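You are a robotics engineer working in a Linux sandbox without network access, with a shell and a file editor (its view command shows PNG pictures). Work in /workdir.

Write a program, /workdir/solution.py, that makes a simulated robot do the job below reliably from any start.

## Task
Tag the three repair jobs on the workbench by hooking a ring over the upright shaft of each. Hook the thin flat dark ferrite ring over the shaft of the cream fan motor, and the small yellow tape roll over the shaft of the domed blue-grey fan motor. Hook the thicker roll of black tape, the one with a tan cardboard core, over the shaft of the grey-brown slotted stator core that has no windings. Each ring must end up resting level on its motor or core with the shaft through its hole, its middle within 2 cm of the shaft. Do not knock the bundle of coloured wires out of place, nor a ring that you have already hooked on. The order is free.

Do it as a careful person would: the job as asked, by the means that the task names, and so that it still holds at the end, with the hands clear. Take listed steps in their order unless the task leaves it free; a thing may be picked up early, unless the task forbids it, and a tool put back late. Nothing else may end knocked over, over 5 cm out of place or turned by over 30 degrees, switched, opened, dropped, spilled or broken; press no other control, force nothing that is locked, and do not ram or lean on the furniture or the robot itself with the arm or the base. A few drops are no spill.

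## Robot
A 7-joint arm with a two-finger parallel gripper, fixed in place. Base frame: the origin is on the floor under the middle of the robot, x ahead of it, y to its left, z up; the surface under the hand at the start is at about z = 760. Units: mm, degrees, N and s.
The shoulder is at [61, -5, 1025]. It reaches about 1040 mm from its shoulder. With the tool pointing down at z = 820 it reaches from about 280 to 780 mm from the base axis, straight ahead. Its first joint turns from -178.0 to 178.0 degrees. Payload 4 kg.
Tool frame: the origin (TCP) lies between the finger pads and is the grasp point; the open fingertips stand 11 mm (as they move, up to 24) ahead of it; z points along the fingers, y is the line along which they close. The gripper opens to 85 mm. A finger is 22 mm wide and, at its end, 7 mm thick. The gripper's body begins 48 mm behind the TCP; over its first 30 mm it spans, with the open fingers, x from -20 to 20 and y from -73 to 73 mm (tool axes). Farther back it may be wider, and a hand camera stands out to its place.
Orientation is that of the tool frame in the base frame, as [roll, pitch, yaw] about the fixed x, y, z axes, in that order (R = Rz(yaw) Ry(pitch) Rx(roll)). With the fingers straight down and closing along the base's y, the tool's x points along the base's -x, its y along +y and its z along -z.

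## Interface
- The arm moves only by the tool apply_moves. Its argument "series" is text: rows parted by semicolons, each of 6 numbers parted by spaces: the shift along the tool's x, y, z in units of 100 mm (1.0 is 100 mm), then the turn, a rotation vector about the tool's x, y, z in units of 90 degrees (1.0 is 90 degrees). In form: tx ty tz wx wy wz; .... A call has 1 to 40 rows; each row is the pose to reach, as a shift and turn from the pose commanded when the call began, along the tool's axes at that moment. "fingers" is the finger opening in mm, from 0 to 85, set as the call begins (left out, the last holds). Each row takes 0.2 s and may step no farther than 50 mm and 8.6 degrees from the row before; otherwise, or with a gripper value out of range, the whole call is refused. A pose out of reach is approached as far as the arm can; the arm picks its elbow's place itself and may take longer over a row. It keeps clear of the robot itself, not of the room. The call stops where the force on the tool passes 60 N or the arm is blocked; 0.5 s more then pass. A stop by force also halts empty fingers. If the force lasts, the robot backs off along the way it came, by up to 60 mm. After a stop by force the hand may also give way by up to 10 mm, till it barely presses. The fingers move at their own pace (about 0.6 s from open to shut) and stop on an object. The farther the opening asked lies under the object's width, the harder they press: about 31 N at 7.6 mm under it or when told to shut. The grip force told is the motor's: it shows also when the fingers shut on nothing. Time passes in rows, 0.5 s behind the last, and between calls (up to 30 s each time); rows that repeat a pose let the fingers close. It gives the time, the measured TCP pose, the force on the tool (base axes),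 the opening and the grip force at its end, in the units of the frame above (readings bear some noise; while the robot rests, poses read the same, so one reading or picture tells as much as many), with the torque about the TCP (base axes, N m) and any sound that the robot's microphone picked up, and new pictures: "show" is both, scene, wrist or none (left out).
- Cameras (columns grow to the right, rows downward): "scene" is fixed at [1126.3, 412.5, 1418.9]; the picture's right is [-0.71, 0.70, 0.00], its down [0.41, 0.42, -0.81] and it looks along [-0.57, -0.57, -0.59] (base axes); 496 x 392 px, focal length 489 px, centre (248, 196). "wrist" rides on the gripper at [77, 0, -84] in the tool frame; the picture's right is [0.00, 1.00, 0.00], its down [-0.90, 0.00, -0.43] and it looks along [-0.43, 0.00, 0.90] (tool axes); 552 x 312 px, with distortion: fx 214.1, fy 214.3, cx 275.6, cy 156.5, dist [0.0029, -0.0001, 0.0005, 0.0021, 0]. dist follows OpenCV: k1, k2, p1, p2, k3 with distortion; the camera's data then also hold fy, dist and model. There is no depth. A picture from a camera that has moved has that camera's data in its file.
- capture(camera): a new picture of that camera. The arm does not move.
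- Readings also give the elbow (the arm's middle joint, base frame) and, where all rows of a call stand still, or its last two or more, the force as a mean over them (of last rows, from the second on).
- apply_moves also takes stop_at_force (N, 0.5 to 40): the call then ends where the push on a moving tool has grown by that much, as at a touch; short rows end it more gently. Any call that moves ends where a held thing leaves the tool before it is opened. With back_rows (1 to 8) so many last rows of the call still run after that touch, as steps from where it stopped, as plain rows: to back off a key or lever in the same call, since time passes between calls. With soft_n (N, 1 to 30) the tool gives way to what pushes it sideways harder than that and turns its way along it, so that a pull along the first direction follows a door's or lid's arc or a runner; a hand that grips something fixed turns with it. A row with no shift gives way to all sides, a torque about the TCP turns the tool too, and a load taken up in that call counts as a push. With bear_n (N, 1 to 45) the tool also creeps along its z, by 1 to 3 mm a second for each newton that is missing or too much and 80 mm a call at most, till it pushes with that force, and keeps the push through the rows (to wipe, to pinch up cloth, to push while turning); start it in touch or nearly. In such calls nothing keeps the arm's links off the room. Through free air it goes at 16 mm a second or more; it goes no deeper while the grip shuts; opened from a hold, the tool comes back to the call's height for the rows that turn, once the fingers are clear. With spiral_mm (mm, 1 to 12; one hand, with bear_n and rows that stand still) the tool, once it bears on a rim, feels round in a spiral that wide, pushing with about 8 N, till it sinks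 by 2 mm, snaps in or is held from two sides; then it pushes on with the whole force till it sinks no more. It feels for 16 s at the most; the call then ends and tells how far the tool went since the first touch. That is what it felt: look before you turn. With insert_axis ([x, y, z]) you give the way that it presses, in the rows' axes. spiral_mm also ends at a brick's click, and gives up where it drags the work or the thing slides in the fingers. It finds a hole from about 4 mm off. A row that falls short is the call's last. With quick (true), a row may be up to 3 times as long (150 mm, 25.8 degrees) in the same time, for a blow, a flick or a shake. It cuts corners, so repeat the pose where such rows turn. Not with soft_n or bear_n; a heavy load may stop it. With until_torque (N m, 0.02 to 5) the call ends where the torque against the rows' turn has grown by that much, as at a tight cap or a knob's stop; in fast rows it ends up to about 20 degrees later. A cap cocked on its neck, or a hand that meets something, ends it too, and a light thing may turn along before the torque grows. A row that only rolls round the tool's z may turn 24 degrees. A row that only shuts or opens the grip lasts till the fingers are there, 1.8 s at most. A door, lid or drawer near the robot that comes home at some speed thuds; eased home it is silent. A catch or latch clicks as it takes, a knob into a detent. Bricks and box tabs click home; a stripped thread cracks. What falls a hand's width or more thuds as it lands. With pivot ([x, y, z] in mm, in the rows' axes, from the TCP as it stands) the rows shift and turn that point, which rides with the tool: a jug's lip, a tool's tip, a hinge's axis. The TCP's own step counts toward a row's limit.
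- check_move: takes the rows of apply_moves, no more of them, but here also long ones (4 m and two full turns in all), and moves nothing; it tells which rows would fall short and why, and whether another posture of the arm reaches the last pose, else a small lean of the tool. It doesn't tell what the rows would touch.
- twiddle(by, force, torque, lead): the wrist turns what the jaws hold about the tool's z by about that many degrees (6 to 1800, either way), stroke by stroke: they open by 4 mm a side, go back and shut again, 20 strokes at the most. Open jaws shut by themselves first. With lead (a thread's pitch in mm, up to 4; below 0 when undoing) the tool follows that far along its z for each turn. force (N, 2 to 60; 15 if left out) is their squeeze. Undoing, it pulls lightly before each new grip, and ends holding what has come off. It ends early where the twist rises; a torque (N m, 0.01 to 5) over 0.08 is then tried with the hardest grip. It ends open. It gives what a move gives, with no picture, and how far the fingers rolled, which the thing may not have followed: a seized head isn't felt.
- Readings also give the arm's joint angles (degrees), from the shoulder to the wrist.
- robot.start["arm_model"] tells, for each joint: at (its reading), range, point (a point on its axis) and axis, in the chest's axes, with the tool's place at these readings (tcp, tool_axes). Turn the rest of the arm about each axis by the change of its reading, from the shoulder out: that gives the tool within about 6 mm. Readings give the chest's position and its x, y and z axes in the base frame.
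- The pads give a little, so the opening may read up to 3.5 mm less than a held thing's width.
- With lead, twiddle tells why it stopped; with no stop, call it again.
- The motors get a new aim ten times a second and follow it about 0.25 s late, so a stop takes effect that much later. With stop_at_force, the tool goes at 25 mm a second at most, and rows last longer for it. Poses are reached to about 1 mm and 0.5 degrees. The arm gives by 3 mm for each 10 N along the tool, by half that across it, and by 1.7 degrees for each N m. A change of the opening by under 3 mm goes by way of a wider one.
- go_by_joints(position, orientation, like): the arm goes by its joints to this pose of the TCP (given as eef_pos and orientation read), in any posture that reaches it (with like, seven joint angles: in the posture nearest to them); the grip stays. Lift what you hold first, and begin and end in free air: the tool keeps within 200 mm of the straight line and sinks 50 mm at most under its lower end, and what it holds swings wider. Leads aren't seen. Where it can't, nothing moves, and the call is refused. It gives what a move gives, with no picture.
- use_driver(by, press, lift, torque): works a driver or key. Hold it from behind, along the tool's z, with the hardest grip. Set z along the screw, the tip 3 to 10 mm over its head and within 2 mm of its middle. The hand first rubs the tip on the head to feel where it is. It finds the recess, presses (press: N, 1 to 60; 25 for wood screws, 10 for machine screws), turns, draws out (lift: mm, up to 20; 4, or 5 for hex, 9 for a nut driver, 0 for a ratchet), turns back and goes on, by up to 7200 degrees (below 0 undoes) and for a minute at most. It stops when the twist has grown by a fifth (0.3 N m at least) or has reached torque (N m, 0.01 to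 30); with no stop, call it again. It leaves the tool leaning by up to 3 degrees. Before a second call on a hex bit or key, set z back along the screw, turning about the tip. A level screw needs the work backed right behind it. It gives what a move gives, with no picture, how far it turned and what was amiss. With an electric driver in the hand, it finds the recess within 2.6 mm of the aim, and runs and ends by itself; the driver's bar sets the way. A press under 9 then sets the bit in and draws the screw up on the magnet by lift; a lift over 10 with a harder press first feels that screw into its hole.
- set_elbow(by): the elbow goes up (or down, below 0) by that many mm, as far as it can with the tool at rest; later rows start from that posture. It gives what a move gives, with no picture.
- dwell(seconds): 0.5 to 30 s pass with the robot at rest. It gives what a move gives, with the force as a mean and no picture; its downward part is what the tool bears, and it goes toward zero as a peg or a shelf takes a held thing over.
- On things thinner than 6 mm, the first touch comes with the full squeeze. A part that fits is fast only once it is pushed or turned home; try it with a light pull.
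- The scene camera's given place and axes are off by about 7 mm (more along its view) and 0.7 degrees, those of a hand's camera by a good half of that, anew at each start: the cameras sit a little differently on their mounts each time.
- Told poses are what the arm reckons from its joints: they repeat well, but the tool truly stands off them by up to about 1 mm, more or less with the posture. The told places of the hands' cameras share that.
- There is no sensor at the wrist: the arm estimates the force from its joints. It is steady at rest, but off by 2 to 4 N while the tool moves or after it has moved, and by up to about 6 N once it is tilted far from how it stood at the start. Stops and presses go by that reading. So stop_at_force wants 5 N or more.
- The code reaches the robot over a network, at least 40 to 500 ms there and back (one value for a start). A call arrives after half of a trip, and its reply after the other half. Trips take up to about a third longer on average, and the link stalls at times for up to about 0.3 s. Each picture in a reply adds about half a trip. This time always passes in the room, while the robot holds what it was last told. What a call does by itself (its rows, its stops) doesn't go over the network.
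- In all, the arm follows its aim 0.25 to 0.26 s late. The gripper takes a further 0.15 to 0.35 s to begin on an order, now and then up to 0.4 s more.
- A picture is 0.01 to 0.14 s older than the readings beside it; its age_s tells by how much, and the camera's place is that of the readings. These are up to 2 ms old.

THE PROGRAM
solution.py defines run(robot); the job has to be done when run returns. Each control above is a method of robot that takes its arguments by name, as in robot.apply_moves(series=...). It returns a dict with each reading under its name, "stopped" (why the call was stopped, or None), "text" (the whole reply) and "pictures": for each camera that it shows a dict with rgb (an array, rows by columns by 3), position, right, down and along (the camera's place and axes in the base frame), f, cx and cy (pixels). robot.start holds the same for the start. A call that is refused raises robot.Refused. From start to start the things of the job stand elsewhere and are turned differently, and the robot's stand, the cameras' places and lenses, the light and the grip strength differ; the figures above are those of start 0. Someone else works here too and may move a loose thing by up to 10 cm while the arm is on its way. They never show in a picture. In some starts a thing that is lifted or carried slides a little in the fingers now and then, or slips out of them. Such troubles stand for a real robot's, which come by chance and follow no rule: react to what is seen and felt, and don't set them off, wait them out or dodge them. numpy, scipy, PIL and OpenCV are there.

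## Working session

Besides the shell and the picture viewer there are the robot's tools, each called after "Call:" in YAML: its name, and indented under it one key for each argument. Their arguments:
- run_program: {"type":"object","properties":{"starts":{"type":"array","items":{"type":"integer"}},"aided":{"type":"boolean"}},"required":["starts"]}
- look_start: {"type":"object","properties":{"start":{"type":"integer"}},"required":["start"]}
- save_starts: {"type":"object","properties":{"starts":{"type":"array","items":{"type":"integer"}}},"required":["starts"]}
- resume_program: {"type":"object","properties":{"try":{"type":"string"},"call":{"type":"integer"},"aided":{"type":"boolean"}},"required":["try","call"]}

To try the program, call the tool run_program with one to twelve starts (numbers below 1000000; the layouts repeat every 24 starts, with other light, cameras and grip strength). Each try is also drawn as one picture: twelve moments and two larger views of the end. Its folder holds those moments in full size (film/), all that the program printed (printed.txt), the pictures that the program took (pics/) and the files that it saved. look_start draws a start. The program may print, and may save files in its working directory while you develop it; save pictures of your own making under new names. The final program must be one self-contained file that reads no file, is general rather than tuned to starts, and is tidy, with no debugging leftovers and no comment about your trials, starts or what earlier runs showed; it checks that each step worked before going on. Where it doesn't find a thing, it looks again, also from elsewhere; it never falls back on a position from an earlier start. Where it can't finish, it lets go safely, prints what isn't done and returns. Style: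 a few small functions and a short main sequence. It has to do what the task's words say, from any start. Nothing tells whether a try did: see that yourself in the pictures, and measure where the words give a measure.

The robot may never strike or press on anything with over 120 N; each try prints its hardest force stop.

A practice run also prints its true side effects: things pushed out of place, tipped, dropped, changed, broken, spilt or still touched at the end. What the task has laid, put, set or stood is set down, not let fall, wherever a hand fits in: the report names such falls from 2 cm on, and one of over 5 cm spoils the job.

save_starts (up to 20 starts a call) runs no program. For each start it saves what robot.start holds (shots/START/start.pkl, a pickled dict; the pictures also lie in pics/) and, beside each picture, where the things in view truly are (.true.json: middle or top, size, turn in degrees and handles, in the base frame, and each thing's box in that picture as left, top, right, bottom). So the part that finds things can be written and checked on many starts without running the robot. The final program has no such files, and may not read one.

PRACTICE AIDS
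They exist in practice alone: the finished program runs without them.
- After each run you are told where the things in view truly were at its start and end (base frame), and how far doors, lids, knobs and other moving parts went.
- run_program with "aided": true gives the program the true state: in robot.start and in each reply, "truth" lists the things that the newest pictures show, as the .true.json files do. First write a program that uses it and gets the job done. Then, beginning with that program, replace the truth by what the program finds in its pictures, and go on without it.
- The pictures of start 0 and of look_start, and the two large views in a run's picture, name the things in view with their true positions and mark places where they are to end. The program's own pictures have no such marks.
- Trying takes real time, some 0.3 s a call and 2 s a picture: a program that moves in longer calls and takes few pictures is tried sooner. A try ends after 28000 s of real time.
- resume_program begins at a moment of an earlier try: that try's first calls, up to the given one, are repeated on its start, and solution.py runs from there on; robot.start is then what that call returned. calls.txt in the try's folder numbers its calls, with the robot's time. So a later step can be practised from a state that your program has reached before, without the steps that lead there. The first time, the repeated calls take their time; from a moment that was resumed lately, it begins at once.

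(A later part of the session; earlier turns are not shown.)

Call:
run_program:
  starts: [64,65,66,67,68,69,70,71,72,73,74,75]

```text
start 64: the program ran to its end; ended at 284 s after 93 calls; force stops 0; side effects: none; picture: runs/026_start64/film.png
truly, at the start (base frame, mm): ferrite ring middle [805.0, 41.0, 767.0], turned 90.0 degrees; cream fan motor middle [828.0, -247.0, 809.0], turned 90.0 degrees; yellow tape roll middle [910.0, -14.0, 788.0], turned 90.0 degrees; grey fan motor middle [802.0, -81.0, 809.0], turned 90.0 degrees; insulating tape middle [611.0, -28.0, 772.0], turned 15.0 degrees; bare stator core middle [640.0, 100.0, 830.0], turned 90.0 degrees; lead wire bundle middle [848.0, -162.0, 816.0], turned 18.0 degrees; test board switch middle [571.0, 395.0, 816.0], turned to -0.0 degrees (shut 0.0, open 44.0); clear light bulb middle [570.0, 495.0, 871.0], turned 90.0 degrees; blue screw tray middle [555.0, 285.0, 771.0], turned 90.0 degrees
truly, at the end (base frame, mm): ferrite ring middle [828.0, -247.0, 869.0], turned 135.0 degrees; cream fan motor middle [828.0, -247.0, 809.0], turned 90.0 degrees; yellow tape roll middle [801.0, -77.0, 871.0], turned 15.0 degrees; grey fan motor middle [802.0, -81.0, 809.0], turned 90.0 degrees; insulating tape middle [639.0, 100.0, 857.0], turned 38.0 degrees; bare stator core middle [640.0, 100.0, 830.0], turned 90.0 degrees; lead wire bundle middle [849.0, -162.0, 816.0], turned 18.0 degrees; cream motor shaft middle [828.0, -247.0, 868.0], turned to -0.3 degrees (shut 0.0, open 360.0); grey motor shaft middle [810.0, -96.0, 870.0], turned to -1.4 degrees (shut 0.0, open 360.0); grey motor cover middle [653.0, -245.0, 778.0], turned 90.0 degrees; cardboard sheet middle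 [711.0, -177.0, 762.0], turned 90.0 degrees; white polybag middle [729.0, -400.0, 771.0], its own corners [[788.0, -432.0, 763.0], [774.0, -335.0, 773.0], [661.0, -350.0, 773.0], [687.0, -470.0, 768.0]], 78% lying open; trade card middle [913.0, -251.0, 760.0], turned 174.0 degrees; green motor cover middle [625.0, -375.0, 778.0], turned 90.0 degrees; insulating film offcut middle [880.0, -111.0, 760.0], turned 90.0 degrees; taped mixer shell middle [1020.0, -251.0, 805.0], turned 90.0 degrees
truly, parts that move: test board switch turns from 0 (shut) to 44 (open) degrees: -0 at the start, -0 to -0 on the way, -0 at the end; grey motor shaft turns from 0 (shut) to 360 (open) degrees: 0.1 at the start, -1.4 to 0.1 on the way, -1.4 at the end; cream motor shaft turns from 0 (shut) to 360 (open) degrees: -0 at the start, -0.3 to 0.1 on the way, -0.3 at the end; green long-nose pliers handle turns from 2 (shut) to -22 (open) degrees: -0 at the start, -0 to -0 on the way, 0 at the end; paper press lever turns from 0 (shut) to 31 (open) degrees: -0 at the start, -0 to -0 on the way, -0 at the end; red wire stripper handle turns from 10 (shut) to -14 (open) degrees: 0 at the start, 0 to 0 on the way, 0 at the end

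start 65: the program ran to its end; ended at 240 s after 93 calls; force stops 0; side effects: none; picture: runs/026_start65/film.png
truly, at the start (base frame, mm): ferrite ring middle [755.0, -110.0, 767.0], turned 90.0 degrees; cream fan motor middle [778.0, -397.0, 809.0], turned 90.0 degrees; yellow tape roll middle [860.0, -164.0, 788.0], turned 90.0 degrees; grey fan motor middle [752.0, -231.0, 809.0], turned 90.0 degrees; insulating tape middle [551.0, -235.0, 772.0], turned -69.0 degrees; bare stator core middle [590.0, -50.0, 830.0], turned 90.0 degrees; lead wire bundle middle [798.0, -312.0, 816.0], turned 18.0 degrees; grey motor cover middle [603.0, -395.0, 778.0], turned 90.0 degrees
truly, at the end (base frame, mm): ferrite ring middle [778.0, -397.0, 869.0], turned 140.0 degrees; cream fan motor middle [778.0, -397.0, 809.0], turned 90.0 degrees; yellow tape roll middle [751.0, -228.0, 871.0], turned 12.0 degrees; grey fan motor middle [752.0, -231.0, 809.0], turned 90.0 degrees; insulating tape middle [590.0, -51.0, 857.0], turned -22.0 degrees; bare stator core middle [590.0, -50.0, 830.0], turned 90.0 degrees; lead wire bundle middle [799.0, -312.0, 816.0], turned 19.0 degrees; cream motor shaft middle [778.0, -397.0, 868.0], turned to 0.0 degrees (shut 0.0, open 360.0); grey motor shaft middle [759.0, -247.0, 870.0], turned to -4.8 degrees (shut 0.0, open 360.0); grey motor cover middle [603.0, -395.0, 778.0], turned 90.0 degrees; cardboard sheet middle [661.0, -327.0, 762.0], turned 90.0 degrees; white polybag middle [679.0, -551.0, 770.0], its own corners [[739.0, -584.0, 763.0], [724.0, -484.0, 773.0], [609.0, -500.0, 773.0], [637.0, -621.0, 769.0]], 80% lying open; trade card middle [863.0, -402.0, 760.0], turned 174.0 degrees; green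 motor cover middle [575.0, -525.0, 778.0], turned 90.0 degrees; insulating film offcut middle [830.0, -261.0, 760.0], turned 90.0 degrees; taped mixer shell middle [970.0, -401.0, 805.0], turned 90.0 degrees
truly, parts that move: grey motor shaft turns from 0 (shut) to 360 (open) degrees: 0.1 at the start, -5.2 to 0.2 on the way, -4.8 at the end; cream motor shaft turns from 0 (shut) to 360 (open) degrees: -0 at the start, -0 to -0 on the way, 0 at the end; green long-nose pliers handle turns from 2 (shut) to -22 (open) degrees: -0 at the start, -0 to -0 on the way, 0 at the end; paper press lever turns from 0 (shut) to 31 (open) degrees: -0 at the start, -0 to -0 on the way, -0 at the end; red wire stripper handle turns from 10 (shut) to -14 (open) degrees: 0 at the start, 0 to 0 on the way, 0 at the end; test board switch turns from 0 (shut) to 44 (open) degrees: -0 at the start, -0 to -0 on the way, -0 at the end

start 66: the program ran to its end; ended at 282 s after 93 calls; force stops 0; side effects: none; picture: runs/026_start66/film.png
truly, at the start (base frame, mm): ferrite ring middle [755.0, -110.0, 767.0], turned 90.0 degrees; cream fan motor middle [778.0, -397.0, 809.0], turned 90.0 degrees; yellow tape roll middle [860.0, -164.0, 788.0], turned 90.0 degrees; grey fan motor middle [752.0, -231.0, 809.0], turned 90.0 degrees; insulating tape middle [571.0, -159.0, 772.0], turned -70.0 degrees; bare stator core middle [590.0, -50.0, 830.0], turned 90.0 degrees; lead wire bundle middle [798.0, -312.0, 816.0], turned 18.0 degrees; wooden stator holder middle [590.0, -50.0, 788.0], turned 90.0 degrees; blue screw tray middle [505.0, 135.0, 771.0], turned 90.0 degrees; test board switch middle [521.0, 245.0, 816.0], turned to -0.0 degrees (shut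 0.0, open 44.0); wooden stator holder middle [630.0, 135.0, 785.0], turned 90.0 degrees; clear light bulb middle [520.0, 345.0, 871.0], turned 90.0 degrees; green plastic lid middle [715.0, 30.0, 771.0], turned 90.0 degrees
truly, at the end (base frame, mm): ferrite ring middle [778.0, -397.0, 869.0], turned 145.0 degrees; cream fan motor middle [778.0, -397.0, 809.0], turned 90.0 degrees; yellow tape roll middle [751.0, -228.0, 871.0], turned 9.0 degrees; grey fan motor middle [752.0, -231.0, 809.0], turned 90.0 degrees; insulating tape middle [589.0, -51.0, 857.0], turned -139.0 degrees; bare stator core middle [590.0, -50.0, 830.0], turned 90.0 degrees; lead wire bundle middle [799.0, -312.0, 816.0], turned 18.0 degrees; cream motor shaft middle [778.0, -397.0, 868.0], turned to -0.6 degrees (shut 0.0, open 360.0); grey motor shaft middle [758.0, -247.0, 870.0], turned to -7.2 degrees (shut 0.0, open 360.0); grey motor cover middle [603.0, -395.0, 778.0], turned 90.0 degrees; cardboard sheet middle [661.0, -327.0, 762.0], turned 90.0 degrees; white polybag middle [679.0, -551.0, 770.0], its own corners [[739.0, -583.0, 763.0], [724.0, -485.0, 773.0], [610.0, -500.0, 773.0], [637.0, -621.0, 768.0]], 80% lying open; trade card middle [863.0, -402.0, 760.0], turned 174.0 degrees; green motor cover middle [575.0, -525.0, 778.0], turned 90.0 degrees; insulating film offcut middle [830.0, -261.0, 760.0], turned 90.0 degrees; taped mixer shell middle [970.0, -401.0, 805.0], turned 90.0 degrees
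truly, parts that move: test board switch turns from 0 (shut) to 44 (open) degrees: -0 at the start, -0 to -0 on the way, -0 at the end; grey motor shaft turns from 0 (shut) to 360 (open) degrees: 0.1 at the start, -7.2 to 0.1 on the way, -7.2 at the end; cream motor shaft turns from 0 (shut) to 360 (open) degrees: -0 at the start, -0.6 to -0 on the way, -0.6 at the end; green long-nose pliers handle turns from 2 (shut) to -22 (open) degrees: -0 at the start, -0.1 to -0 on the way, -0 at the end; paper press lever turns from 0 (shut) to 31 (open) degrees: -0 at the start, -0 to -0 on the way, -0 at the end; red wire stripper handle turns from 10 (shut) to -14 (open) degrees: 0 at the start, 0 to 0 on the way, 0 at the end; fan stand spindle turns from 0 (shut) to 360 (open) degrees: -0 at the start, -0 to -0 on the way, -0 at the end

start 67: the program ran to its end; ended at 329 s after 130 calls; force stops 0; side effects: none; picture: runs/026_start67/film.png
truly, at the start (base frame, mm): ferrite ring middle [755.0, 291.0, 767.0], turned 90.0 degrees; cream fan motor middle [778.0, 3.0, 809.0], turned 90.0 degrees; yellow tape roll middle [860.0, 236.0, 788.0], turned 90.0 degrees; grey fan motor middle [752.0, 169.0, 809.0], turned 90.0 degrees; insulating tape middle [598.0, 131.0, 773.0], turned 163.0 degrees; bare stator core middle [590.0, 350.0, 830.0], turned 90.0 degrees; lead wire bundle middle [798.0, 88.0, 816.0], turned 18.0 degrees; green motor cover middle [575.0, -125.0, 778.0], turned 90.0 degrees; grey motor cover middle [603.0, 5.0, 778.0], turned 90.0 degrees; cream motor shaft middle [778.0, 3.0, 868.0], turned to -0.0 degrees (shut 0.0, open 360.0); white polybag middle [679.0, -150.0, 771.0], its own corners [[738.0, -182.0, 763.0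], [724.0, -85.0, 773.0], [611.0, -100.0, 773.0], [637.0, -220.0, 768.0]], 78% lying open; cardboard sheet middle [661.0, 73.0, 762.0], turned 90.0 degrees
truly, at the end (base frame, mm): ferrite ring middle [778.0, 3.0, 869.0], turned 14.0 degrees; cream fan motor middle [778.0, 3.0, 809.0], turned 90.0 degrees; yellow tape roll middle [751.0, 173.0, 871.0], turned 12.0 degrees; grey fan motor middle [752.0, 169.0, 809.0], turned 90.0 degrees; insulating tape middle [590.0, 350.0, 857.0], turned 158.0 degrees; bare stator core middle [590.0, 350.0, 830.0], turned 90.0 degrees; lead wire bundle middle [798.0, 88.0, 816.0], turned 18.0 degrees; cream motor shaft middle [778.0, 3.0, 868.0], turned to 0.0 degrees (shut 0.0, open 360.0); grey motor shaft middle [759.0, 153.0, 870.0], turned to -2.9 degrees (shut 0.0, open 360.0); grey motor cover middle [603.0, 5.0, 778.0], turned 90.0 degrees; white polybag middle [679.0, -150.0, 771.0], its own corners [[738.0, -182.0, 763.0], [724.0, -85.0, 773.0], [611.0, -100.0, 773.0], [637.0, -220.0, 768.0]], 78% lying open; cardboard sheet middle [661.0, 73.0, 762.0], turned 90.0 degrees; trade card middle [863.0, -1.0, 760.0], turned 174.0 degrees; green motor cover middle [575.0, -125.0, 778.0], turned 90.0 degrees; taped mixer shell middle [970.0, -1.0, 805.0], turned 90.0 degrees; insulating film offcut middle [830.0, 139.0, 760.0], turned 90.0 degrees
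truly, parts that move: cream motor shaft turns from 0 (shut) to 360 (open) degrees: -0 at the start, -0 to -0 on the way, 0 at the end; grey motor shaft turns from 0 (shut) to 360 (open) degrees: 0.1 at the start, -4.2 to 0.1 on the way, -2.9 at the end; green long-nose pliers handle turns from 2 (shut) to -22 (open) degrees: -0 at the start, -0 to -0 on the way, 0 at the end; paper press lever turns from 0 (shut) to 31 (open) degrees: -0 at the start, -0 to -0 on the way, -0 at the end; red wire stripper handle turns from 10 (shut) to -14 (open) degrees: 0 at the start, 0 to 0 on the way, 0 at the end; test board switch turns from 0 (shut) to 44 (open) degrees: -0 at the start, -0 to -0 on the way, -0 at the end; fan stand spindle turns from 0 (shut) to 360 (open) degrees: -0 at the start, -0 to -0 on the way, -0 at the end
Setback: the fingers missed the black tape roll

start 68: the program ran to its end; ended at 294 s after 117 calls; force stops 0; side effects: none; picture: runs/026_start68/film.png
truly, at the start (base frame, mm): ferrite ring middle [755.0, -109.0, 767.0], turned 90.0 degrees; cream fan motor middle [778.0, -397.0, 809.0], turned 90.0 degrees; yellow tape roll middle [860.0, -164.0, 788.0], turned 90.0 degrees; grey fan motor middle [752.0, -231.0, 809.0], turned 90.0 degrees; insulating tape middle [599.0, -174.0, 773.0], turned 79.0 degrees; bare stator core middle [590.0, -50.0, 830.0], turned 90.0 degrees; lead wire bundle middle [798.0, -312.0, 816.0], turned 18.0 degrees; clear light bulb middle [520.0, 345.0, 871.0], turned 90.0 degrees; test board switch middle [521.0, 245.0, 816.0], turned to -0.0 degrees (shut 0.0, open 44.0); blue screw tray middle [505.0, 135.0, 771.0], turned 90.0 degrees; wooden stator holder middle [630.0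, 135.0, 785.0], turned 90.0 degrees; wooden stator holder middle [590.0, -50.0, 788.0], turned 90.0 degrees; orange probe's lead middle [679.0, 311.0, 763.0]; black probe lead middle [725.0, 246.0, 762.0]; green plastic lid middle [715.0, 30.0, 771.0], turned 90.0 degrees; fan stand spindle middle [823.0, 129.0, 844.0], turned to -0.0 degrees (shut 0.0, open 360.0)
truly, at the end (base frame, mm): ferrite ring middle [778.0, -397.0, 869.0], turned 135.0 degrees; cream fan motor middle [778.0, -397.0, 809.0], turned 90.0 degrees; yellow tape roll middle [751.0, -227.0, 871.0], turned 21.0 degrees; grey fan motor middle [752.0, -231.0, 809.0], turned 90.0 degrees; insulating tape middle [589.0, -50.0, 857.0], turned 104.0 degrees; bare stator core middle [590.0, -50.0, 830.0], turned 90.0 degrees; lead wire bundle middle [799.0, -312.0, 816.0], turned 19.0 degrees; cream motor shaft middle [778.0, -397.0, 868.0], turned to -0.5 degrees (shut 0.0, open 360.0); grey motor shaft middle [761.0, -246.0, 870.0], turned to 3.9 degrees (shut 0.0, open 360.0); grey motor cover middle [603.0, -395.0, 778.0], turned 90.0 degrees; cardboard sheet middle [661.0, -327.0, 762.0], turned 90.0 degrees; white polybag middle [679.0, -550.0, 771.0], its own corners [[738.0, -582.0, 763.0], [724.0, -485.0, 773.0], [611.0, -500.0, 773.0], [638.0, -620.0, 768.0]], 78% lying open; trade card middle [863.0, -401.0, 760.0], turned 174.0 degrees; green motor cover middle [575.0, -525.0, 778.0], turned 90.0 degrees; insulating film offcut middle [830.0, -261.0, 760.0], turned 90.0 degrees; taped mixer shell middle [970.0, -401.0, 805.0], turned 90.0 degrees
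truly, parts that move: test board switch turns from 0 (shut) to 44 (open) degrees: -0 at the start, -0 to -0 on the way, -0 at the end; fan stand spindle turns from 0 (shut) to 360 (open) degrees: -0 at the start, -0 to -0 on the way, -0 at the end; grey motor shaft turns from 0 (shut) to 360 (open) degrees: 0.1 at the start, 0.1 to 4 on the way, 3.9 at the end; cream motor shaft turns from 0 (shut) to 360 (open) degrees: -0 at the start, -0.5 to -0 on the way, -0.5 at the end; green long-nose pliers handle turns from 2 (shut) to -22 (open) degrees: -0 at the start, -0 to -0 on the way, -0 at the end; paper press lever turns from 0 (shut) to 31 (open) degrees: -0 at the start, -0 to -0 on the way, -0 at the end; red wire stripper handle turns from 10 (shut) to -14 (open) degrees: 0 at the start, 0 to 0 on the way, 0 at the end
Setback: the fingers missed the black tape roll

start 69: the program ran to its end; ended at 294 s after 117 calls; force stops 0; side effects: none; picture: runs/026_start69/film.png
truly, at the start (base frame, mm): ferrite ring middle [755.0, -109.0, 767.0], turned 90.0 degrees; cream fan motor middle [778.0, -397.0, 809.0], turned 90.0 degrees; yellow tape roll middle [860.0, -164.0, 788.0], turned 90.0 degrees; grey fan motor middle [752.0, -231.0, 809.0], turned 90.0 degrees; insulating tape middle [615.0, -181.0, 773.0], turned -115.0 degrees; bare stator core middle [590.0, -50.0, 830.0], turned 90.0 degrees; lead wire bundle middle [798.0, -312.0, 816.0], turned 18.0 degrees; test board switch middle [521.0, 245.0, 816.0], turned to -0.0 degrees (shut 0.0, open 44.0); blue screw tray middle [505.0, 135.0, 771.0], turned 90.0 degrees; clear light bulb middle [520.0, 345.0, 871.0], turned 90.0 degrees; wooden stator holder middle [630.0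, 135.0, 785.0], turned 90.0 degrees; wooden stator holder middle [590.0, -50.0, 788.0], turned 90.0 degrees; green plastic lid middle [715.0, 30.0, 771.0], turned 90.0 degrees; orange probe's lead middle [679.0, 311.0, 763.0]; black probe lead middle [725.0, 246.0, 762.0]; fan stand spindle middle [823.0, 129.0, 844.0], turned to -0.0 degrees (shut 0.0, open 360.0)
truly, at the end (base frame, mm): ferrite ring middle [778.0, -397.0, 869.0], turned 141.0 degrees; cream fan motor middle [778.0, -397.0, 809.0], turned 90.0 degrees; yellow tape roll middle [751.0, -227.0, 871.0], turned 1.0 degrees; grey fan motor middle [752.0, -231.0, 809.0], turned 90.0 degrees; insulating tape middle [589.0, -50.0, 857.0], turned 163.0 degrees; bare stator core middle [590.0, -50.0, 830.0], turned 90.0 degrees; lead wire bundle middle [799.0, -312.0, 816.0], turned 18.0 degrees; cream motor shaft middle [778.0, -397.0, 868.0], turned to -0.2 degrees (shut 0.0, open 360.0); grey motor shaft middle [760.0, -246.0, 870.0], turned to 0.5 degrees (shut 0.0, open 360.0); grey motor cover middle [603.0, -395.0, 778.0], turned 90.0 degrees; cardboard sheet middle [661.0, -327.0, 762.0], turned 90.0 degrees; white polybag middle [679.0, -550.0, 771.0], its own corners [[738.0, -582.0, 763.0], [724.0, -485.0, 773.0], [611.0, -500.0, 773.0], [638.0, -620.0, 768.0]], 78% lying open; trade card middle [863.0, -401.0, 760.0], turned 174.0 degrees; green motor cover middle [575.0, -525.0, 778.0], turned 90.0 degrees; insulating film offcut middle [830.0, -261.0, 760.0], turned 90.0 degrees; taped mixer shell middle [970.0, -401.0, 805.0], turned 90.0 degrees
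truly, parts that move: test board switch turns from 0 (shut) to 44 (open) degrees: -0 at the start, -0 to -0 on the way, -0 at the end; fan stand spindle turns from 0 (shut) to 360 (open) degrees: -0 at the start, -0 to -0 on the way, -0 at the end; grey motor shaft turns from 0 (shut) to 360 (open) degrees: 0.1 at the start, 0.1 to 0.5 on the way, 0.5 at the end; cream motor shaft turns from 0 (shut) to 360 (open) degrees: -0 at the start, -0.2 to -0 on the way, -0.2 at the end; green long-nose pliers handle turns from 2 (shut) to -22 (open) degrees: -0 at the start, -0 to -0 on the way, -0 at the end; paper press lever turns from 0 (shut) to 31 (open) degrees: -0 at the start, -0 to -0 on the way, -0 at the end; red wire stripper handle turns from 10 (shut) to -14 (open) degrees: 0 at the start, 0 to 0 on the way, 0 at the end
Setback: the fingers missed the black tape roll

start 70: the program ran to its end; ended at 303 s after 106 calls; force stops 0; side effects: none; picture: runs/026_start70/film.png
truly, at the start (base frame, mm): ferrite ring middle [755.0, 291.0, 767.0], turned 90.0 degrees; cream fan motor middle [778.0, 3.0, 809.0], turned 90.0 degrees; yellow tape roll middle [860.0, 236.0, 788.0], turned 90.0 degrees; grey fan motor middle [752.0, 169.0, 809.0], turned 90.0 degrees; insulating tape middle [554.0, 194.0, 772.0], turned 157.0 degrees; bare stator core middle [590.0, 350.0, 830.0], turned 90.0 degrees; lead wire bundle middle [798.0, 88.0, 816.0], turned 18.0 degrees
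truly, at the end (base frame, mm): ferrite ring middle [778.0, 3.0, 869.0], turned 16.0 degrees; cream fan motor middle [778.0, 3.0, 809.0], turned 90.0 degrees; yellow tape roll middle [751.0, 173.0, 871.0], turned 13.0 degrees; grey fan motor middle [752.0, 169.0, 809.0], turned 90.0 degrees; insulating tape middle [590.0, 350.0, 857.0], turned 169.0 degrees; bare stator core middle [590.0, 350.0, 830.0], turned 90.0 degrees; lead wire bundle middle [798.0, 88.0, 816.0], turned 18.0 degrees; cream motor shaft middle [778.0, 3.0, 868.0], turned to -0.0 degrees (shut 0.0, open 360.0); grey motor shaft middle [759.0, 153.0, 870.0], turned to -4.3 degrees (shut 0.0, open 360.0); grey motor cover middle [603.0, 5.0, 778.0], turned 90.0 degrees; white polybag middle [679.0, -150.0, 771.0], its own corners [[738.0, -182.0, 763.0], [724.0, -85.0, 773.0], [611.0, -100.0, 773.0], [637.0, -220.0, 768.0]], 78% lying open; cardboard sheet middle [661.0, 73.0, 762.0], turned 90.0 degrees; trade card middle [863.0, -1.0, 760.0], turned 174.0 degrees; green motor cover middle [575.0, -125.0, 778.0], turned 90.0 degrees; taped mixer shell middle [970.0, -1.0, 805.0], turned 90.0 degrees; insulating film offcut middle [830.0, 139.0, 760.0], turned 90.0 degrees
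truly, parts that move: grey motor shaft turns from 0 (shut) to 360 (open) degrees: 0.1 at the start, -4.3 to 0.1 on the way, -4.3 at the end; cream motor shaft turns from 0 (shut) to 360 (open) degrees: -0 at the start, -0 to -0 on the way, -0 at the end; green long-nose pliers handle turns from 2 (shut) to -22 (open) degrees: -0 at the start, -0 to -0 on the way, 0 at the end; paper press lever turns from 0 (shut) to 31 (open) degrees: -0 at the start, -0 to -0 on the way, -0 at the end; red wire stripper handle turns from 10 (shut) to -14 (open) degrees: 0 at the start, 0 to 0 on the way, 0 at the end; test board switch turns from 0 (shut) to 44 (open) degrees: -0 at the start, -0 to -0 on the way, -0 at the end

start 71: the program ran to its end; ended at 360 s after 130 calls; force stops 0; side effects: none; picture: runs/026_start71/film.png
truly, at the start (base frame, mm): ferrite ring middle [755.0, 341.0, 767.0], turned 90.0 degrees; cream fan motor middle [778.0, 53.0, 809.0], turned 90.0 degrees; yellow tape roll middle [860.0, 286.0, 788.0], turned 90.0 degrees; grey fan motor middle [752.0, 219.0, 809.0], turned 90.0 degrees; insulating tape middle [595.0, 205.0, 773.0], turned 45.0 degrees; bare stator core middle [590.0, 400.0, 830.0], turned 90.0 degrees; lead wire bundle middle [798.0, 138.0, 816.0], turned 18.0 degrees; green motor cover middle [575.0, -75.0, 778.0], turned 90.0 degrees; grey motor cover middle [603.0, 55.0, 778.0], turned 90.0 degrees; cardboard sheet middle [661.0, 123.0, 762.0], turned 90.0 degrees; white polybag middle [679.0, -100.0, 771.0], its own corners [[738.0, -132.0, 763.0], [724.0, -35.0, 773.0], [611.0, -50.0, 773.0], [637.0, -170.0, 768.0]], 78% lying open; cream motor shaft middle [778.0, 53.0, 868.0], turned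 to -0.0 degrees (shut 0.0, open 360.0); grey motor shaft middle [760.0, 204.0, 870.0], turned to 0.1 degrees (shut 0.0, open 360.0)
truly, at the end (base frame, mm): ferrite ring middle [778.0, 53.0, 869.0], turned 13.0 degrees; cream fan motor middle [778.0, 53.0, 809.0], turned 90.0 degrees; yellow tape roll middle [750.0, 223.0, 871.0], turned 24.0 degrees; grey fan motor middle [752.0, 219.0, 809.0], turned 90.0 degrees; insulating tape middle [590.0, 400.0, 857.0], turned -29.0 degrees; bare stator core middle [590.0, 400.0, 830.0], turned 90.0 degrees; lead wire bundle middle [798.0, 138.0, 816.0], turned 18.0 degrees; cream motor shaft middle [778.0, 53.0, 868.0], turned to -0.2 degrees (shut 0.0, open 360.0); grey motor shaft middle [760.0, 204.0, 870.0], turned to 1.6 degrees (shut 0.0, open 360.0); grey motor cover middle [603.0, 55.0, 778.0], turned 90.0 degrees; white polybag middle [679.0, -100.0, 771.0], its own corners [[738.0, -132.0, 763.0], [724.0, -35.0, 773.0], [611.0, -50.0, 773.0], [637.0, -170.0, 768.0]], 78% lying open; cardboard sheet middle [661.0, 123.0, 762.0], turned 90.0 degrees; trade card middle [863.0, 49.0, 760.0], turned 174.0 degrees; green motor cover middle [575.0, -75.0, 778.0], turned 90.0 degrees; taped mixer shell middle [970.0, 49.0, 805.0], turned 90.0 degrees; insulating film offcut middle [830.0, 189.0, 760.0], turned 90.0 degrees
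truly, parts that move: cream motor shaft turns from 0 (shut) to 360 (open) degrees: -0 at the start, -0.2 to 0.2 on the way, -0.2 at the end; grey motor shaft turns from 0 (shut) to 360 (open) degrees: 0.1 at the start, 0.1 to 1.6 on the way, 1.6 at the end; green long-nose pliers handle turns from 2 (shut) to -22 (open) degrees: -0 at the start, -0 to -0 on the way, -0 at the end; paper press lever turns from 0 (shut) to 31 (open) degrees: -0 at the start, -0 to -0 on the way, -0 at the end; red wire stripper handle turns from 10 (shut) to -14 (open) degrees: 0 at the start, 0 to 0 on the way, 0 at the end; test board switch turns from 0 (shut) to 44 (open) degrees: -0 at the start, -0 to -0 on the way, -0 at the end
Setback: the fingers missed the black tape roll

start 72: the program ran to its end; ended at 683 s after 240 calls; force stops 0; side effects: tape roll tipped; tape roll was dropped, not set down; picture: runs/026_start72/film.png
truly, at the start (base frame, mm): ferrite ring middle [805.0, 41.0, 767.0], turned 90.0 degrees; cream fan motor middle [828.0, -247.0, 809.0], turned 90.0 degrees; yellow tape roll middle [910.0, -14.0, 788.0], turned 90.0 degrees; grey fan motor middle [802.0, -81.0, 809.0], turned 90.0 degrees; insulating tape middle [650.0, -87.0, 773.0], turned 18.0 degrees; bare stator core middle [640.0, 100.0, 830.0], turned 90.0 degrees; lead wire bundle middle [848.0, -162.0, 816.0], turned 18.0 degrees
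truly, at the end (base frame, mm): ferrite ring middle [828.0, -247.0, 869.0], turned 139.0 degrees; cream fan motor middle [828.0, -247.0, 809.0], turned 90.0 degrees; yellow tape roll middle [964.0, -39.0, 782.0], turned -118.0 degrees; grey fan motor middle [802.0, -81.0, 809.0], turned 90.0 degrees; insulating tape middle [640.0, 101.0, 857.0], turned 27.0 degrees; bare stator core middle [640.0, 100.0, 830.0], turned 90.0 degrees; lead wire bundle middle [849.0, -162.0, 816.0], turned 18.0 degrees; cream motor shaft middle [828.0, -247.0, 868.0], turned to -0.3 degrees (shut 0.0, open 360.0); grey motor shaft middle [810.0, -96.0, 870.0], turned to 0.2 degrees (shut 0.0, open 360.0); grey motor cover middle [653.0, -245.0, 778.0], turned 90.0 degrees; cardboard sheet middle [711.0, -177.0, 762.0], turned 90.0 degrees; white polybag middle [729.0, -400.0, 770.0], its own corners [[789.0, -434.0, 763.0], [775.0, -333.0, 773.0], [659.0, -350.0, 773.0], [687.0, -471.0, 770.0]], 81% lying open; trade card middle [913.0, -251.0, 760.0], turned 174.0 degrees; green motor cover middle [625.0, -375.0, 778.0], turned 90.0 degrees; insulating film offcut middle [880.0, -111.0, 760.0], turned 90.0 degrees; taped mixer shell middle [1020.0, -251.0, 805.0], turned 90.0 degrees
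truly, parts that move: grey motor shaft turns from 0 (shut) to 360 (open) degrees: 0.1 at the start, 0.1 to 0.2 on the way, 0.2 at the end; cream motor shaft turns from 0 (shut) to 360 (open) degrees: -0 at the start, -0.3 to -0 on the way, -0.3 at the end; fan stand spindle turns from 0 (shut) to 360 (open) degrees: -0 at the start, -0 to -0 on the way, -0 at the end; test board switch turns from 0 (shut) to 44 (open) degrees: -0 at the start, -0 to -0 on the way, -0 at the end; red wire stripper handle turns from 10 (shut) to -14 (open) degrees: 0 at the start, 0 to 0 on the way, 0 at the end; green long-nose pliers handle turns from 2 (shut) to -22 (open) degrees: -0 at the start, -0 to 0.3 on the way, 0.3 at the end; paper press lever turns from 0 (shut) to 31 (open) degrees: -0 at the start, -0 to -0 on the way, -0 at the end
Setback: stopped in row 10: the held thing left the tool; the commanded pose is now the measured one
Setback: the yellow tape roll is nowhere to be seen
Setback: stopped in row 10: the held thing left the tool; the commanded pose is now the measured one
Setback: the yellow tape roll is nowhere to be seen
Setback: the yellow tape roll is nowhere to be seen
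Not done: the yellow tape roll is not on the blue-grey fan motor.

start 73: the program ran to its end; ended at 257 s after 93 calls; force stops 0; side effects: none; picture: runs/026_start73/film.png
truly, at the start (base frame, mm): ferrite ring middle [755.0, -109.0, 767.0], turned 90.0 degrees; cream fan motor middle [778.0, -397.0, 809.0], turned 90.0 degrees; yellow tape roll middle [860.0, -164.0, 788.0], turned 90.0 degrees; grey fan motor middle [752.0, -231.0, 809.0], turned 90.0 degrees; insulating tape middle [548.0, -262.0, 772.0], turned 71.0 degrees; bare stator core middle [590.0, -50.0, 830.0], turned 90.0 degrees; lead wire bundle middle [798.0, -312.0, 816.0], turned 18.0 degrees
truly, at the end (base frame, mm): ferrite ring middle [778.0, -397.0, 869.0], turned 156.0 degrees; cream fan motor middle [778.0, -397.0, 809.0], turned 90.0 degrees; yellow tape roll middle [750.0, -227.0, 871.0], turned 2.0 degrees; grey fan motor middle [752.0, -231.0, 809.0], turned 90.0 degrees; insulating tape middle [589.0, -49.0, 857.0], turned 124.0 degrees; bare stator core middle [590.0, -50.0, 830.0], turned 90.0 degrees; lead wire bundle middle [799.0, -312.0, 816.0], turned 18.0 degrees; cream motor shaft middle [778.0, -397.0, 868.0], turned to 0.1 degrees (shut 0.0, open 360.0); grey motor shaft middle [760.0, -246.0, 870.0], turned to -0.2 degrees (shut 0.0, open 360.0); grey motor cover middle [603.0, -395.0, 778.0], turned 90.0 degrees; cardboard sheet middle [661.0, -327.0, 762.0], turned 90.0 degrees; white polybag middle [679.0, -550.0, 770.0], its own corners [[739.0, -583.0, 763.0], [724.0, -484.0, 773.0], [610.0, -500.0, 773.0], [637.0, -621.0, 769.0]], 80% lying open; trade card middle [863.0, -401.0, 760.0], turned 174.0 degrees; green motor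 cover middle [575.0, -525.0, 778.0], turned 90.0 degrees; insulating film offcut middle [830.0, -261.0, 760.0], turned 90.0 degrees; taped mixer shell middle [970.0, -401.0, 805.0], turned 90.0 degrees
truly, parts that move: grey motor shaft turns from 0 (shut) to 360 (open) degrees: 0.1 at the start, -0.3 to 0.2 on the way, -0.2 at the end; cream motor shaft turns from 0 (shut) to 360 (open) degrees: -0 at the start, -0 to 0.1 on the way, 0.1 at the end; red wire stripper handle turns from 10 (shut) to -14 (open) degrees: 0 at the start, 0 to 0 on the way, 0 at the end; green long-nose pliers handle turns from 2 (shut) to -22 (open) degrees: -0 at the start, -0 to 0.1 on the way, 0.1 at the end; fan stand spindle turns from 0 (shut) to 360 (open) degrees: -0 at the start, -0 to -0 on the way, -0 at the end; paper press lever turns from 0 (shut) to 31 (open) degrees: -0 at the start, -0 to -0 on the way, -0 at the end; test board switch turns from 0 (shut) to 44 (open) degrees: -0 at the start, -0 to -0 on the way, -0 at the end

start 74: the program ran to its end; ended at 237 s after 93 calls; force stops 0; side effects: none; picture: runs/026_start74/film.png
truly, at the start (base frame, mm): ferrite ring middle [755.0, -109.0, 767.0], turned 90.0 degrees; cream fan motor middle [778.0, -397.0, 809.0], turned 90.0 degrees; yellow tape roll middle [860.0, -164.0, 788.0], turned 90.0 degrees; grey fan motor middle [752.0, -231.0, 809.0], turned 90.0 degrees; insulating tape middle [595.0, -169.0, 773.0], turned 98.0 degrees; bare stator core middle [590.0, -50.0, 830.0], turned 90.0 degrees; lead wire bundle middle [798.0, -312.0, 816.0], turned 18.0 degrees
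truly, at the end (base frame, mm): ferrite ring middle [778.0, -397.0, 869.0], turned 135.0 degrees; cream fan motor middle [778.0, -397.0, 809.0], turned 90.0 degrees; yellow tape roll middle [749.0, -228.0, 871.0], turned 1.0 degrees; grey fan motor middle [752.0, -231.0, 809.0], turned 90.0 degrees; insulating tape middle [589.0, -50.0, 857.0], turned 31.0 degrees; bare stator core middle [590.0, -50.0, 830.0], turned 90.0 degrees; lead wire bundle middle [799.0, -312.0, 816.0], turned 18.0 degrees; cream motor shaft middle [778.0, -397.0, 868.0], turned to -0.0 degrees (shut 0.0, open 360.0); grey motor shaft middle [760.0, -246.0, 870.0], turned to 1.4 degrees (shut 0.0, open 360.0); grey motor cover middle [603.0, -395.0, 778.0], turned 90.0 degrees; cardboard sheet middle [661.0, -327.0, 762.0], turned 90.0 degrees; white polybag middle [679.0, -550.0, 770.0], its own corners [[739.0, -583.0, 763.0], [724.0, -484.0, 773.0], [610.0, -500.0, 773.0], [637.0, -621.0, 769.0]], 80% lying open; trade card middle [863.0, -401.0, 760.0], turned 174.0 degrees; green motor cover middle [575.0, -525.0, 778.0], turned 90.0 degrees; insulating film offcut middle [830.0, -261.0, 760.0], turned 90.0 degrees; taped mixer shell middle [970.0, -401.0, 805.0], turned 90.0 degrees
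truly, parts that move: grey motor shaft turns from 0 (shut) to 360 (open) degrees: 0.1 at the start, 0.1 to 1.4 on the way, 1.4 at the end; cream motor shaft turns from 0 (shut) to 360 (open) degrees: -0 at the start, -0 to -0 on the way, -0 at the end; green long-nose pliers handle turns from 2 (shut) to -22 (open) degrees: -0 at the start, -0 to -0 on the way, -0 at the end; paper press lever turns from 0 (shut) to 31 (open) degrees: -0 at the start, -0 to -0 on the way, -0 at the end; red wire stripper handle turns from 10 (shut) to -14 (open) degrees: 0 at the start, 0 to 0 on the way, 0 at the end; fan stand spindle turns from 0 (shut) to 360 (open) degrees: -0 at the start, -0 to -0 on the way, -0 at the end; test board switch turns from 0 (shut) to 44 (open) degrees: -0 at the start, -0 to -0 on the way, -0 at the end

start 75: the program ran to its end; ended at 360 s after 123 calls; force stops 0; side effects: none; picture: runs/026_start75/film.png
truly, at the start (base frame, mm): ferrite ring middle [755.0, 291.0, 767.0], turned 90.0 degrees; cream fan motor middle [778.0, 3.0, 809.0], turned 90.0 degrees; yellow tape roll middle [860.0, 236.0, 788.0], turned 90.0 degrees; grey fan motor middle [752.0, 169.0, 809.0], turned 90.0 degrees; insulating tape middle [611.0, 167.0, 773.0], turned 102.0 degrees; bare stator core middle [590.0, 350.0, 830.0], turned 90.0 degrees; lead wire bundle middle [798.0, 88.0, 816.0], turned 18.0 degrees
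truly, at the end (base frame, mm): ferrite ring middle [778.0, 3.0, 869.0], turned 16.0 degrees; cream fan motor middle [778.0, 3.0, 809.0], turned 90.0 degrees; yellow tape roll middle [751.0, 173.0, 871.0], turned 18.0 degrees; grey fan motor middle [752.0, 169.0, 809.0], turned 90.0 degrees; insulating tape middle [588.0, 350.0, 857.0], turned 118.0 degrees; bare stator core middle [590.0, 350.0, 830.0], turned 90.0 degrees; lead wire bundle middle [798.0, 88.0, 816.0], turned 18.0 degrees; cream motor shaft middle [778.0, 3.0, 868.0], turned to 0.1 degrees (shut 0.0, open 360.0); grey motor shaft middle [761.0, 154.0, 870.0], turned to 2.8 degrees (shut 0.0, open 360.0); grey motor cover middle [603.0, 5.0, 778.0], turned 90.0 degrees; white polybag middle [679.0, -150.0, 770.0], its own corners [[739.0, -183.0, 763.0], [724.0, -84.0, 773.0], [610.0, -100.0, 773.0], [637.0, -220.0, 768.0]], 80% lying open; cardboard sheet middle [661.0, 73.0, 762.0], turned 90.0 degrees; trade card middle [863.0, -1.0, 760.0], turned 174.0 degrees; green motor cover middle [575.0, -125.0, 778.0], turned 90.0 degrees; taped mixer shell middle [970.0, -1.0, 805.0], turned 90.0 degrees; insulating film offcut middle [830.0, 139.0, 760.0], turned 90.0 degrees
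truly, parts that move: grey motor shaft turns from 0 (shut) to 360 (open) degrees: 0.1 at the start, 0.1 to 2.8 on the way, 2.8 at the end; cream motor shaft turns from 0 (shut) to 360 (open) degrees: -0 at the start, -0 to 0.1 on the way, 0.1 at the end; green long-nose pliers handle turns from 2 (shut) to -22 (open) degrees: -0 at the start, -0 to 0.2 on the way, 0.2 at the end; paper press lever turns from 0 (shut) to 31 (open) degrees: -0 at the start, -0 to -0 on the way, -0 at the end; red wire stripper handle turns from 10 (shut) to -14 (open) degrees: 0 at the start, 0 to 0 on the way, 0 at the end; test board switch turns from 0 (shut) to 44 (open) degrees: -0 at the start, -0 to -0 on the way, -0 at the end
Setback: the fingers met something over the ferrite ring
```

View /workdir/runs/026_start72/film.png

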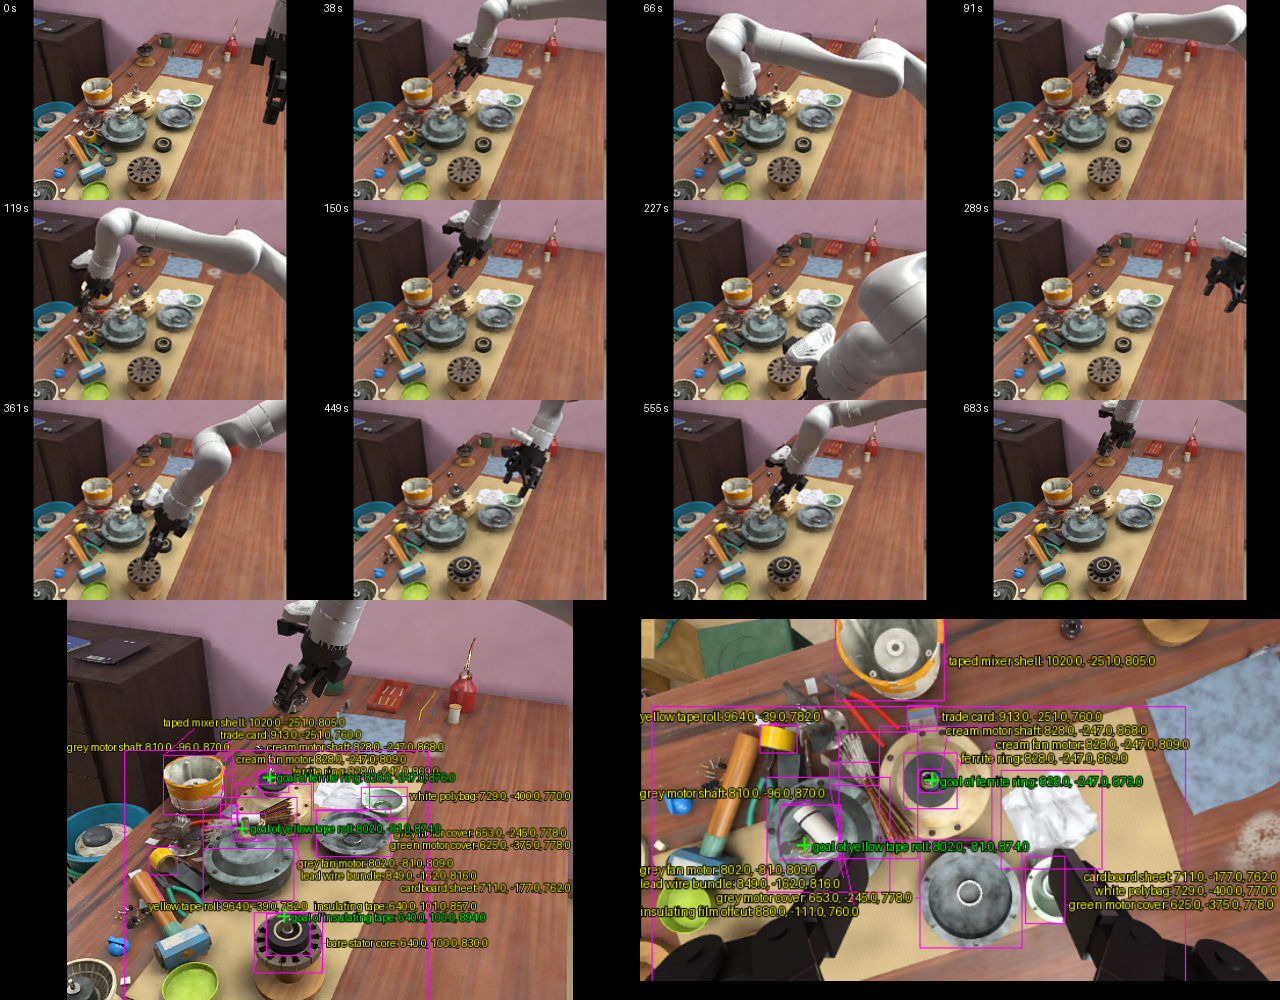

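```bash
cd /workdir; sed -n 36,80p runs/026_start72/calls.txt; ls runs/026_start72/pics | grep png | tr '\n' ' '; cat dev/debug.py; cat dev/drop.py; cat runs/0*/printed.txt | grep -c "left the tool"; grep -l "left the tool" runs/0*/printed.txt | tr '\n' ' '
```

```text
36 101.7 s apply_moves
37 103.3 s apply_moves
38 104.7 s apply_moves
39 106.3 s apply_moves
40 113.2 s apply_moves
41 114.6 s apply_moves
42 116.2 s apply_moves
43 117.6 s apply_moves
44 119.3 s apply_moves
45 125.6 s apply_moves
46 127.2 s apply_moves
47 128.8 s apply_moves
48 132.2 s apply_moves
49 134.3 s apply_moves
50 135.3 s apply_moves
51 137.4 s apply_moves
52 139.8 s apply_moves
53 142.2 s apply_moves
54 144.1 s apply_moves
55 146.1 s apply_moves
56 147.7 s apply_moves
57 149.8 s apply_moves
58 151.8 s go_by_joints
59 154.1 s apply_moves
60 155.5 s apply_moves
61 157.1 s apply_moves
62 158.5 s apply_moves
63 160.1 s apply_moves
64 166.0 s apply_moves
65 167.4 s apply_moves
66 169.0 s apply_moves
67 170.4 s apply_moves
68 172.1 s apply_moves
69 200.9 s apply_moves
70 203.5 s apply_moves
71 207.4 s apply_moves
72 210.1 s apply_moves
73 214.1 s apply_moves
74 216.9 s apply_moves
75 218.7 s apply_moves
76 224.6 s apply_moves
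77 227.2 s apply_moves
78 231.1 s apply_moves
79 233.8 s apply_moves
80 237.7 s apply_moves
000_scene.png 000_wrist.png 003_wrist.png 004_wrist.png 005_wrist.png 007_wrist.png 008_wrist.png 010_wrist.png 011_wrist.png 012_wrist.png 014_wrist.png 015_wrist.png 016_wrist.png 017_wrist.png 019_wrist.png 021_wrist.png 022_wrist.png 023_wrist.png 024_wrist.png 028_wrist.png 039_wrist.png 045_wrist.png 047_wrist.png 048_wrist.png 049_wrist.png 051_wrist.png 052_wrist.png 053_wrist.png 054_wrist.png 056_wrist.png 057_wrist.png 058_wrist.png 059_wrist.png 063_wrist.png 074_wrist.png 075_wrist.png 079_wrist.png 080_wrist.png 081_wrist.png 082_wrist.png 084_wrist.png 085_wrist.png 086_wrist.png 088_wrist.png 089_wrist.png 090_wrist.png 091_wrist.png 093_wrist.png 094_wrist.png 095_wrist.png 096_wrist.png 098_wrist.png 099_wrist.png 100_wrist.png 101_wrist.png 103_wrist.png 104_wrist.png 105_wrist.png 106_wrist.png 108_wrist.png 109_wrist.png 110_wrist.png 111_wrist.png 113_wrist.png 114_wrist.png 115_wrist.png 116_wrist.png 117_wrist.png 119_wrist.png 120_wrist.png 121_wrist.png 122_wrist.png 124_wrist.png 125_wrist.png 126_wrist.png 127_wrist.png 131_wrist.png 132_wrist.png 133_wrist.png 134_wrist.png 135_wrist.png 136_wrist.png 137_wrist.png 138_wrist.png 140_wrist.png 141_wrist.png 143_wrist.png 154_wrist.png 155_wrist.png 156_wrist.png 157_wrist.png 158_wrist.png 160_wrist.png 161_wrist.png 162_wrist.png 163_wrist.png 164_wrist.png 166_wrist.png 175_wrist.png 181_wrist.png 182_wrist.png 183_wrist.png 184_wrist.png 185_wrist.png 186_wrist.png 187_wrist.png 188_wrist.png 189_wrist.png 190_wrist.png 192_wrist.png 193_wrist.png 194_wrist.png 195_wrist.png 196_wrist.png 197_wrist.png 198_wrist.png 199_wrist.png 201_wrist.png 202_wrist.png 203_wrist.png 204_wrist.png 205_wrist.png 206_wrist.png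 207_wrist.png 208_wrist.png 210_wrist.png 211_wrist.png 212_wrist.png 213_wrist.png 214_wrist.png 215_wrist.png 216_wrist.png 218_wrist.png 219_wrist.png 220_wrist.png 221_wrist.png 222_wrist.png 223_wrist.png 224_wrist.png 225_wrist.png 227_wrist.png 228_wrist.png 231_wrist.png 232_wrist.png 233_wrist.png 234_wrist.png 235_wrist.png 236_wrist.png 237_wrist.png 238_wrist.png 239_wrist.png 241_wrist.png 242_wrist.png 243_wrist.png 244_wrist.png 245_wrist.png 246_wrist.png 247_wrist.png 248_wrist.png 249_wrist.png 250_wrist.png 252_wrist.png 253_wrist.png 254_wrist.png 255_wrist.png 256_wrist.png 257_wrist.png 258_wrist.png 259_wrist.png 260_wrist.png 262_wrist.png 263_wrist.png 264_wrist.png 265_wrist.png 266_wrist.png 267_wrist.png 268_wrist.png 269_wrist.png 270_wrist.png 271_wrist.png 273_wrist.png 274_wrist.png 275_wrist.png 278_wrist.png 279_wrist.png 280_wrist.png 281_wrist.png 282_wrist.png 283_wrist.png 

# ---- development only
import pickle as _pk, time as _time
_LOG = {"calls": [], "notes": []}
def _fmt(a):
    if isinstance(a, str): return a
    try: return np.array2string(np.array(a, float), precision=2, suppress_small=True, max_line_width=400).replace("\n", "")
    except Exception: return repr(a)
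def note(*args, space=None):
    line = "#%d " % len(_LOG["calls"]) + " ".join(_fmt(a) for a in args)
    _LOG["notes"].append(line)
    if space is not None:
        im = cv2.applyColorMap(np.clip((space.heights[::-1, ::-1] - 750) * 1.7, 0, 255).astype("u1"), cv2.COLORMAP_TURBO)
        cv2.imwrite("space_%03d.png" % len(_LOG["calls"]), cv2.resize(im, None, fx=2, fy=2, interpolation=0))
class _Proxy:
    def __init__(s, robot): s._r = robot; s._w = 85; s.start = robot.start if "scene" in (robot.start.get("pictures") or {}) else {**robot.start, **robot.capture(camera="scene")}; s.Refused = robot.Refused; _LOG["start"] = dict(robot.start)
    def __getattr__(s, name):
        def call(**kw):
            if sum(bool(c[2].get("pictures")) for c in _LOG["calls"]) > 400: raise RuntimeError("picture budget")
            rep = getattr(s._r, name)(**kw)
            _LOG["calls"].append((name, kw, dict(rep)))
            if "stop_at_force" in kw or rep["stopped"] or abs(rep["gripper_width"] - s._w) > 3 and rep["gripper_width"] < 84:
                note("   at", rep["eef_pos"], rep["orientation"], "F", rep["wrist_force"], "w", rep["gripper_width"], rep["grip_force"], str(rep["stopped"])[:90])
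            s._w = rep["gripper_width"]
            return rep
        return call
_run = run
def run(robot):
    t = _time.process_time(); w = _time.time()
    try: _run(_Proxy(robot))
    finally:
        note("cpu", sum(bool(c[2].get("pictures")) for c in _LOG["calls"]), _time.time() - w, _time.process_time() - t)
        _pk.dump(_LOG, open("log.pkl", "wb")); open("notes.txt", "w").write("\n".join(_LOG["notes"]) + "\n")

# ---- forced drop of one ring (development only)
_DROP = YELLOW
_rng = np.random.default_rng()
_P0 = _Proxy
class _Proxy(_P0):
    def __init__(s, robot):
        _P0.__init__(s, robot); s._left = int(np.random.default_rng(int(robot.start["pictures"]["scene"]["rgb"].sum())).integers(2, 26)); s._held = False
    def apply_moves(s, **kw):
        call = _P0.__getattr__(s, "apply_moves")
        rows = kw["series"].split(";")
        if s._held and s._left is not None and "fingers" not in kw:
            if len(rows) >= s._left:
                call(series=";".join(rows[:s._left])); s._left = None
                rep = dict(call(series="0 0 0 0 0 0;" * 5 + "0 0 0 0 0 0", fingers=2 * _DROP.radius + 6))
                note("DROP at", rep["eef_pos"]); rep["stopped"] = "the held thing left the tool"; s._held = False
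                return rep
            s._left -= len(rows)
        rep = call(**kw)
        s._held = abs(rep["gripper_width"] - 2 * _DROP.radius + 1) < 4 and rep["grip_force"] > 8
        return rep
_main = _run
def _run(robot):
    if _MORE < 0: return _main(robot)
    arm = Arm(robot); bench = Bench(arm); arm.face(bench.middle)
    attempt(hook, arm, bench, _DROP)
    for k in range(_MORE):
        if attempt(bench.is_hooked, _DROP): break
        attempt(hook, arm, bench, _DROP)
    if not _MORE:
        arm.look_around(bench.places[_DROP], CLOSE_UP); arm.look_around(bench.places[_DROP], SURVEY)
39
runs/008_start23/printed.txt runs/012_start21/printed.txt runs/013_start24/printed.txt runs/013_start25/printed.txt runs/013_start27/printed.txt runs/013_start29/printed.txt runs/013_start30/printed.txt runs/013_start31/printed.txt runs/013_start32/printed.txt runs/013_start33/printed.txt runs/014_start30/printed.txt runs/014_start31/printed.txt runs/014_start33/printed.txt runs/014_start34/printed.txt runs/015_start1/printed.txt runs/015_start14/printed.txt runs/015_start18/printed.txt runs/015_start22/printed.txt runs/015_start5/printed.txt runs/015_start9/printed.txt runs/016_start5/printed.txt runs/016_start9/printed.txt runs/019_start10/printed.txt runs/019_start13/printed.txt runs/019_start16/printed.txt runs/019_start2/printed.txt runs/019_start3/printed.txt runs/019_start7/printed.txt runs/024_start42/printed.txt runs/024_start45/printed.txt runs/024_start62/printed.txt runs/025_start56/printed.txt runs/025_start58/printed.txt runs/026_start72/printed.txt 
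```

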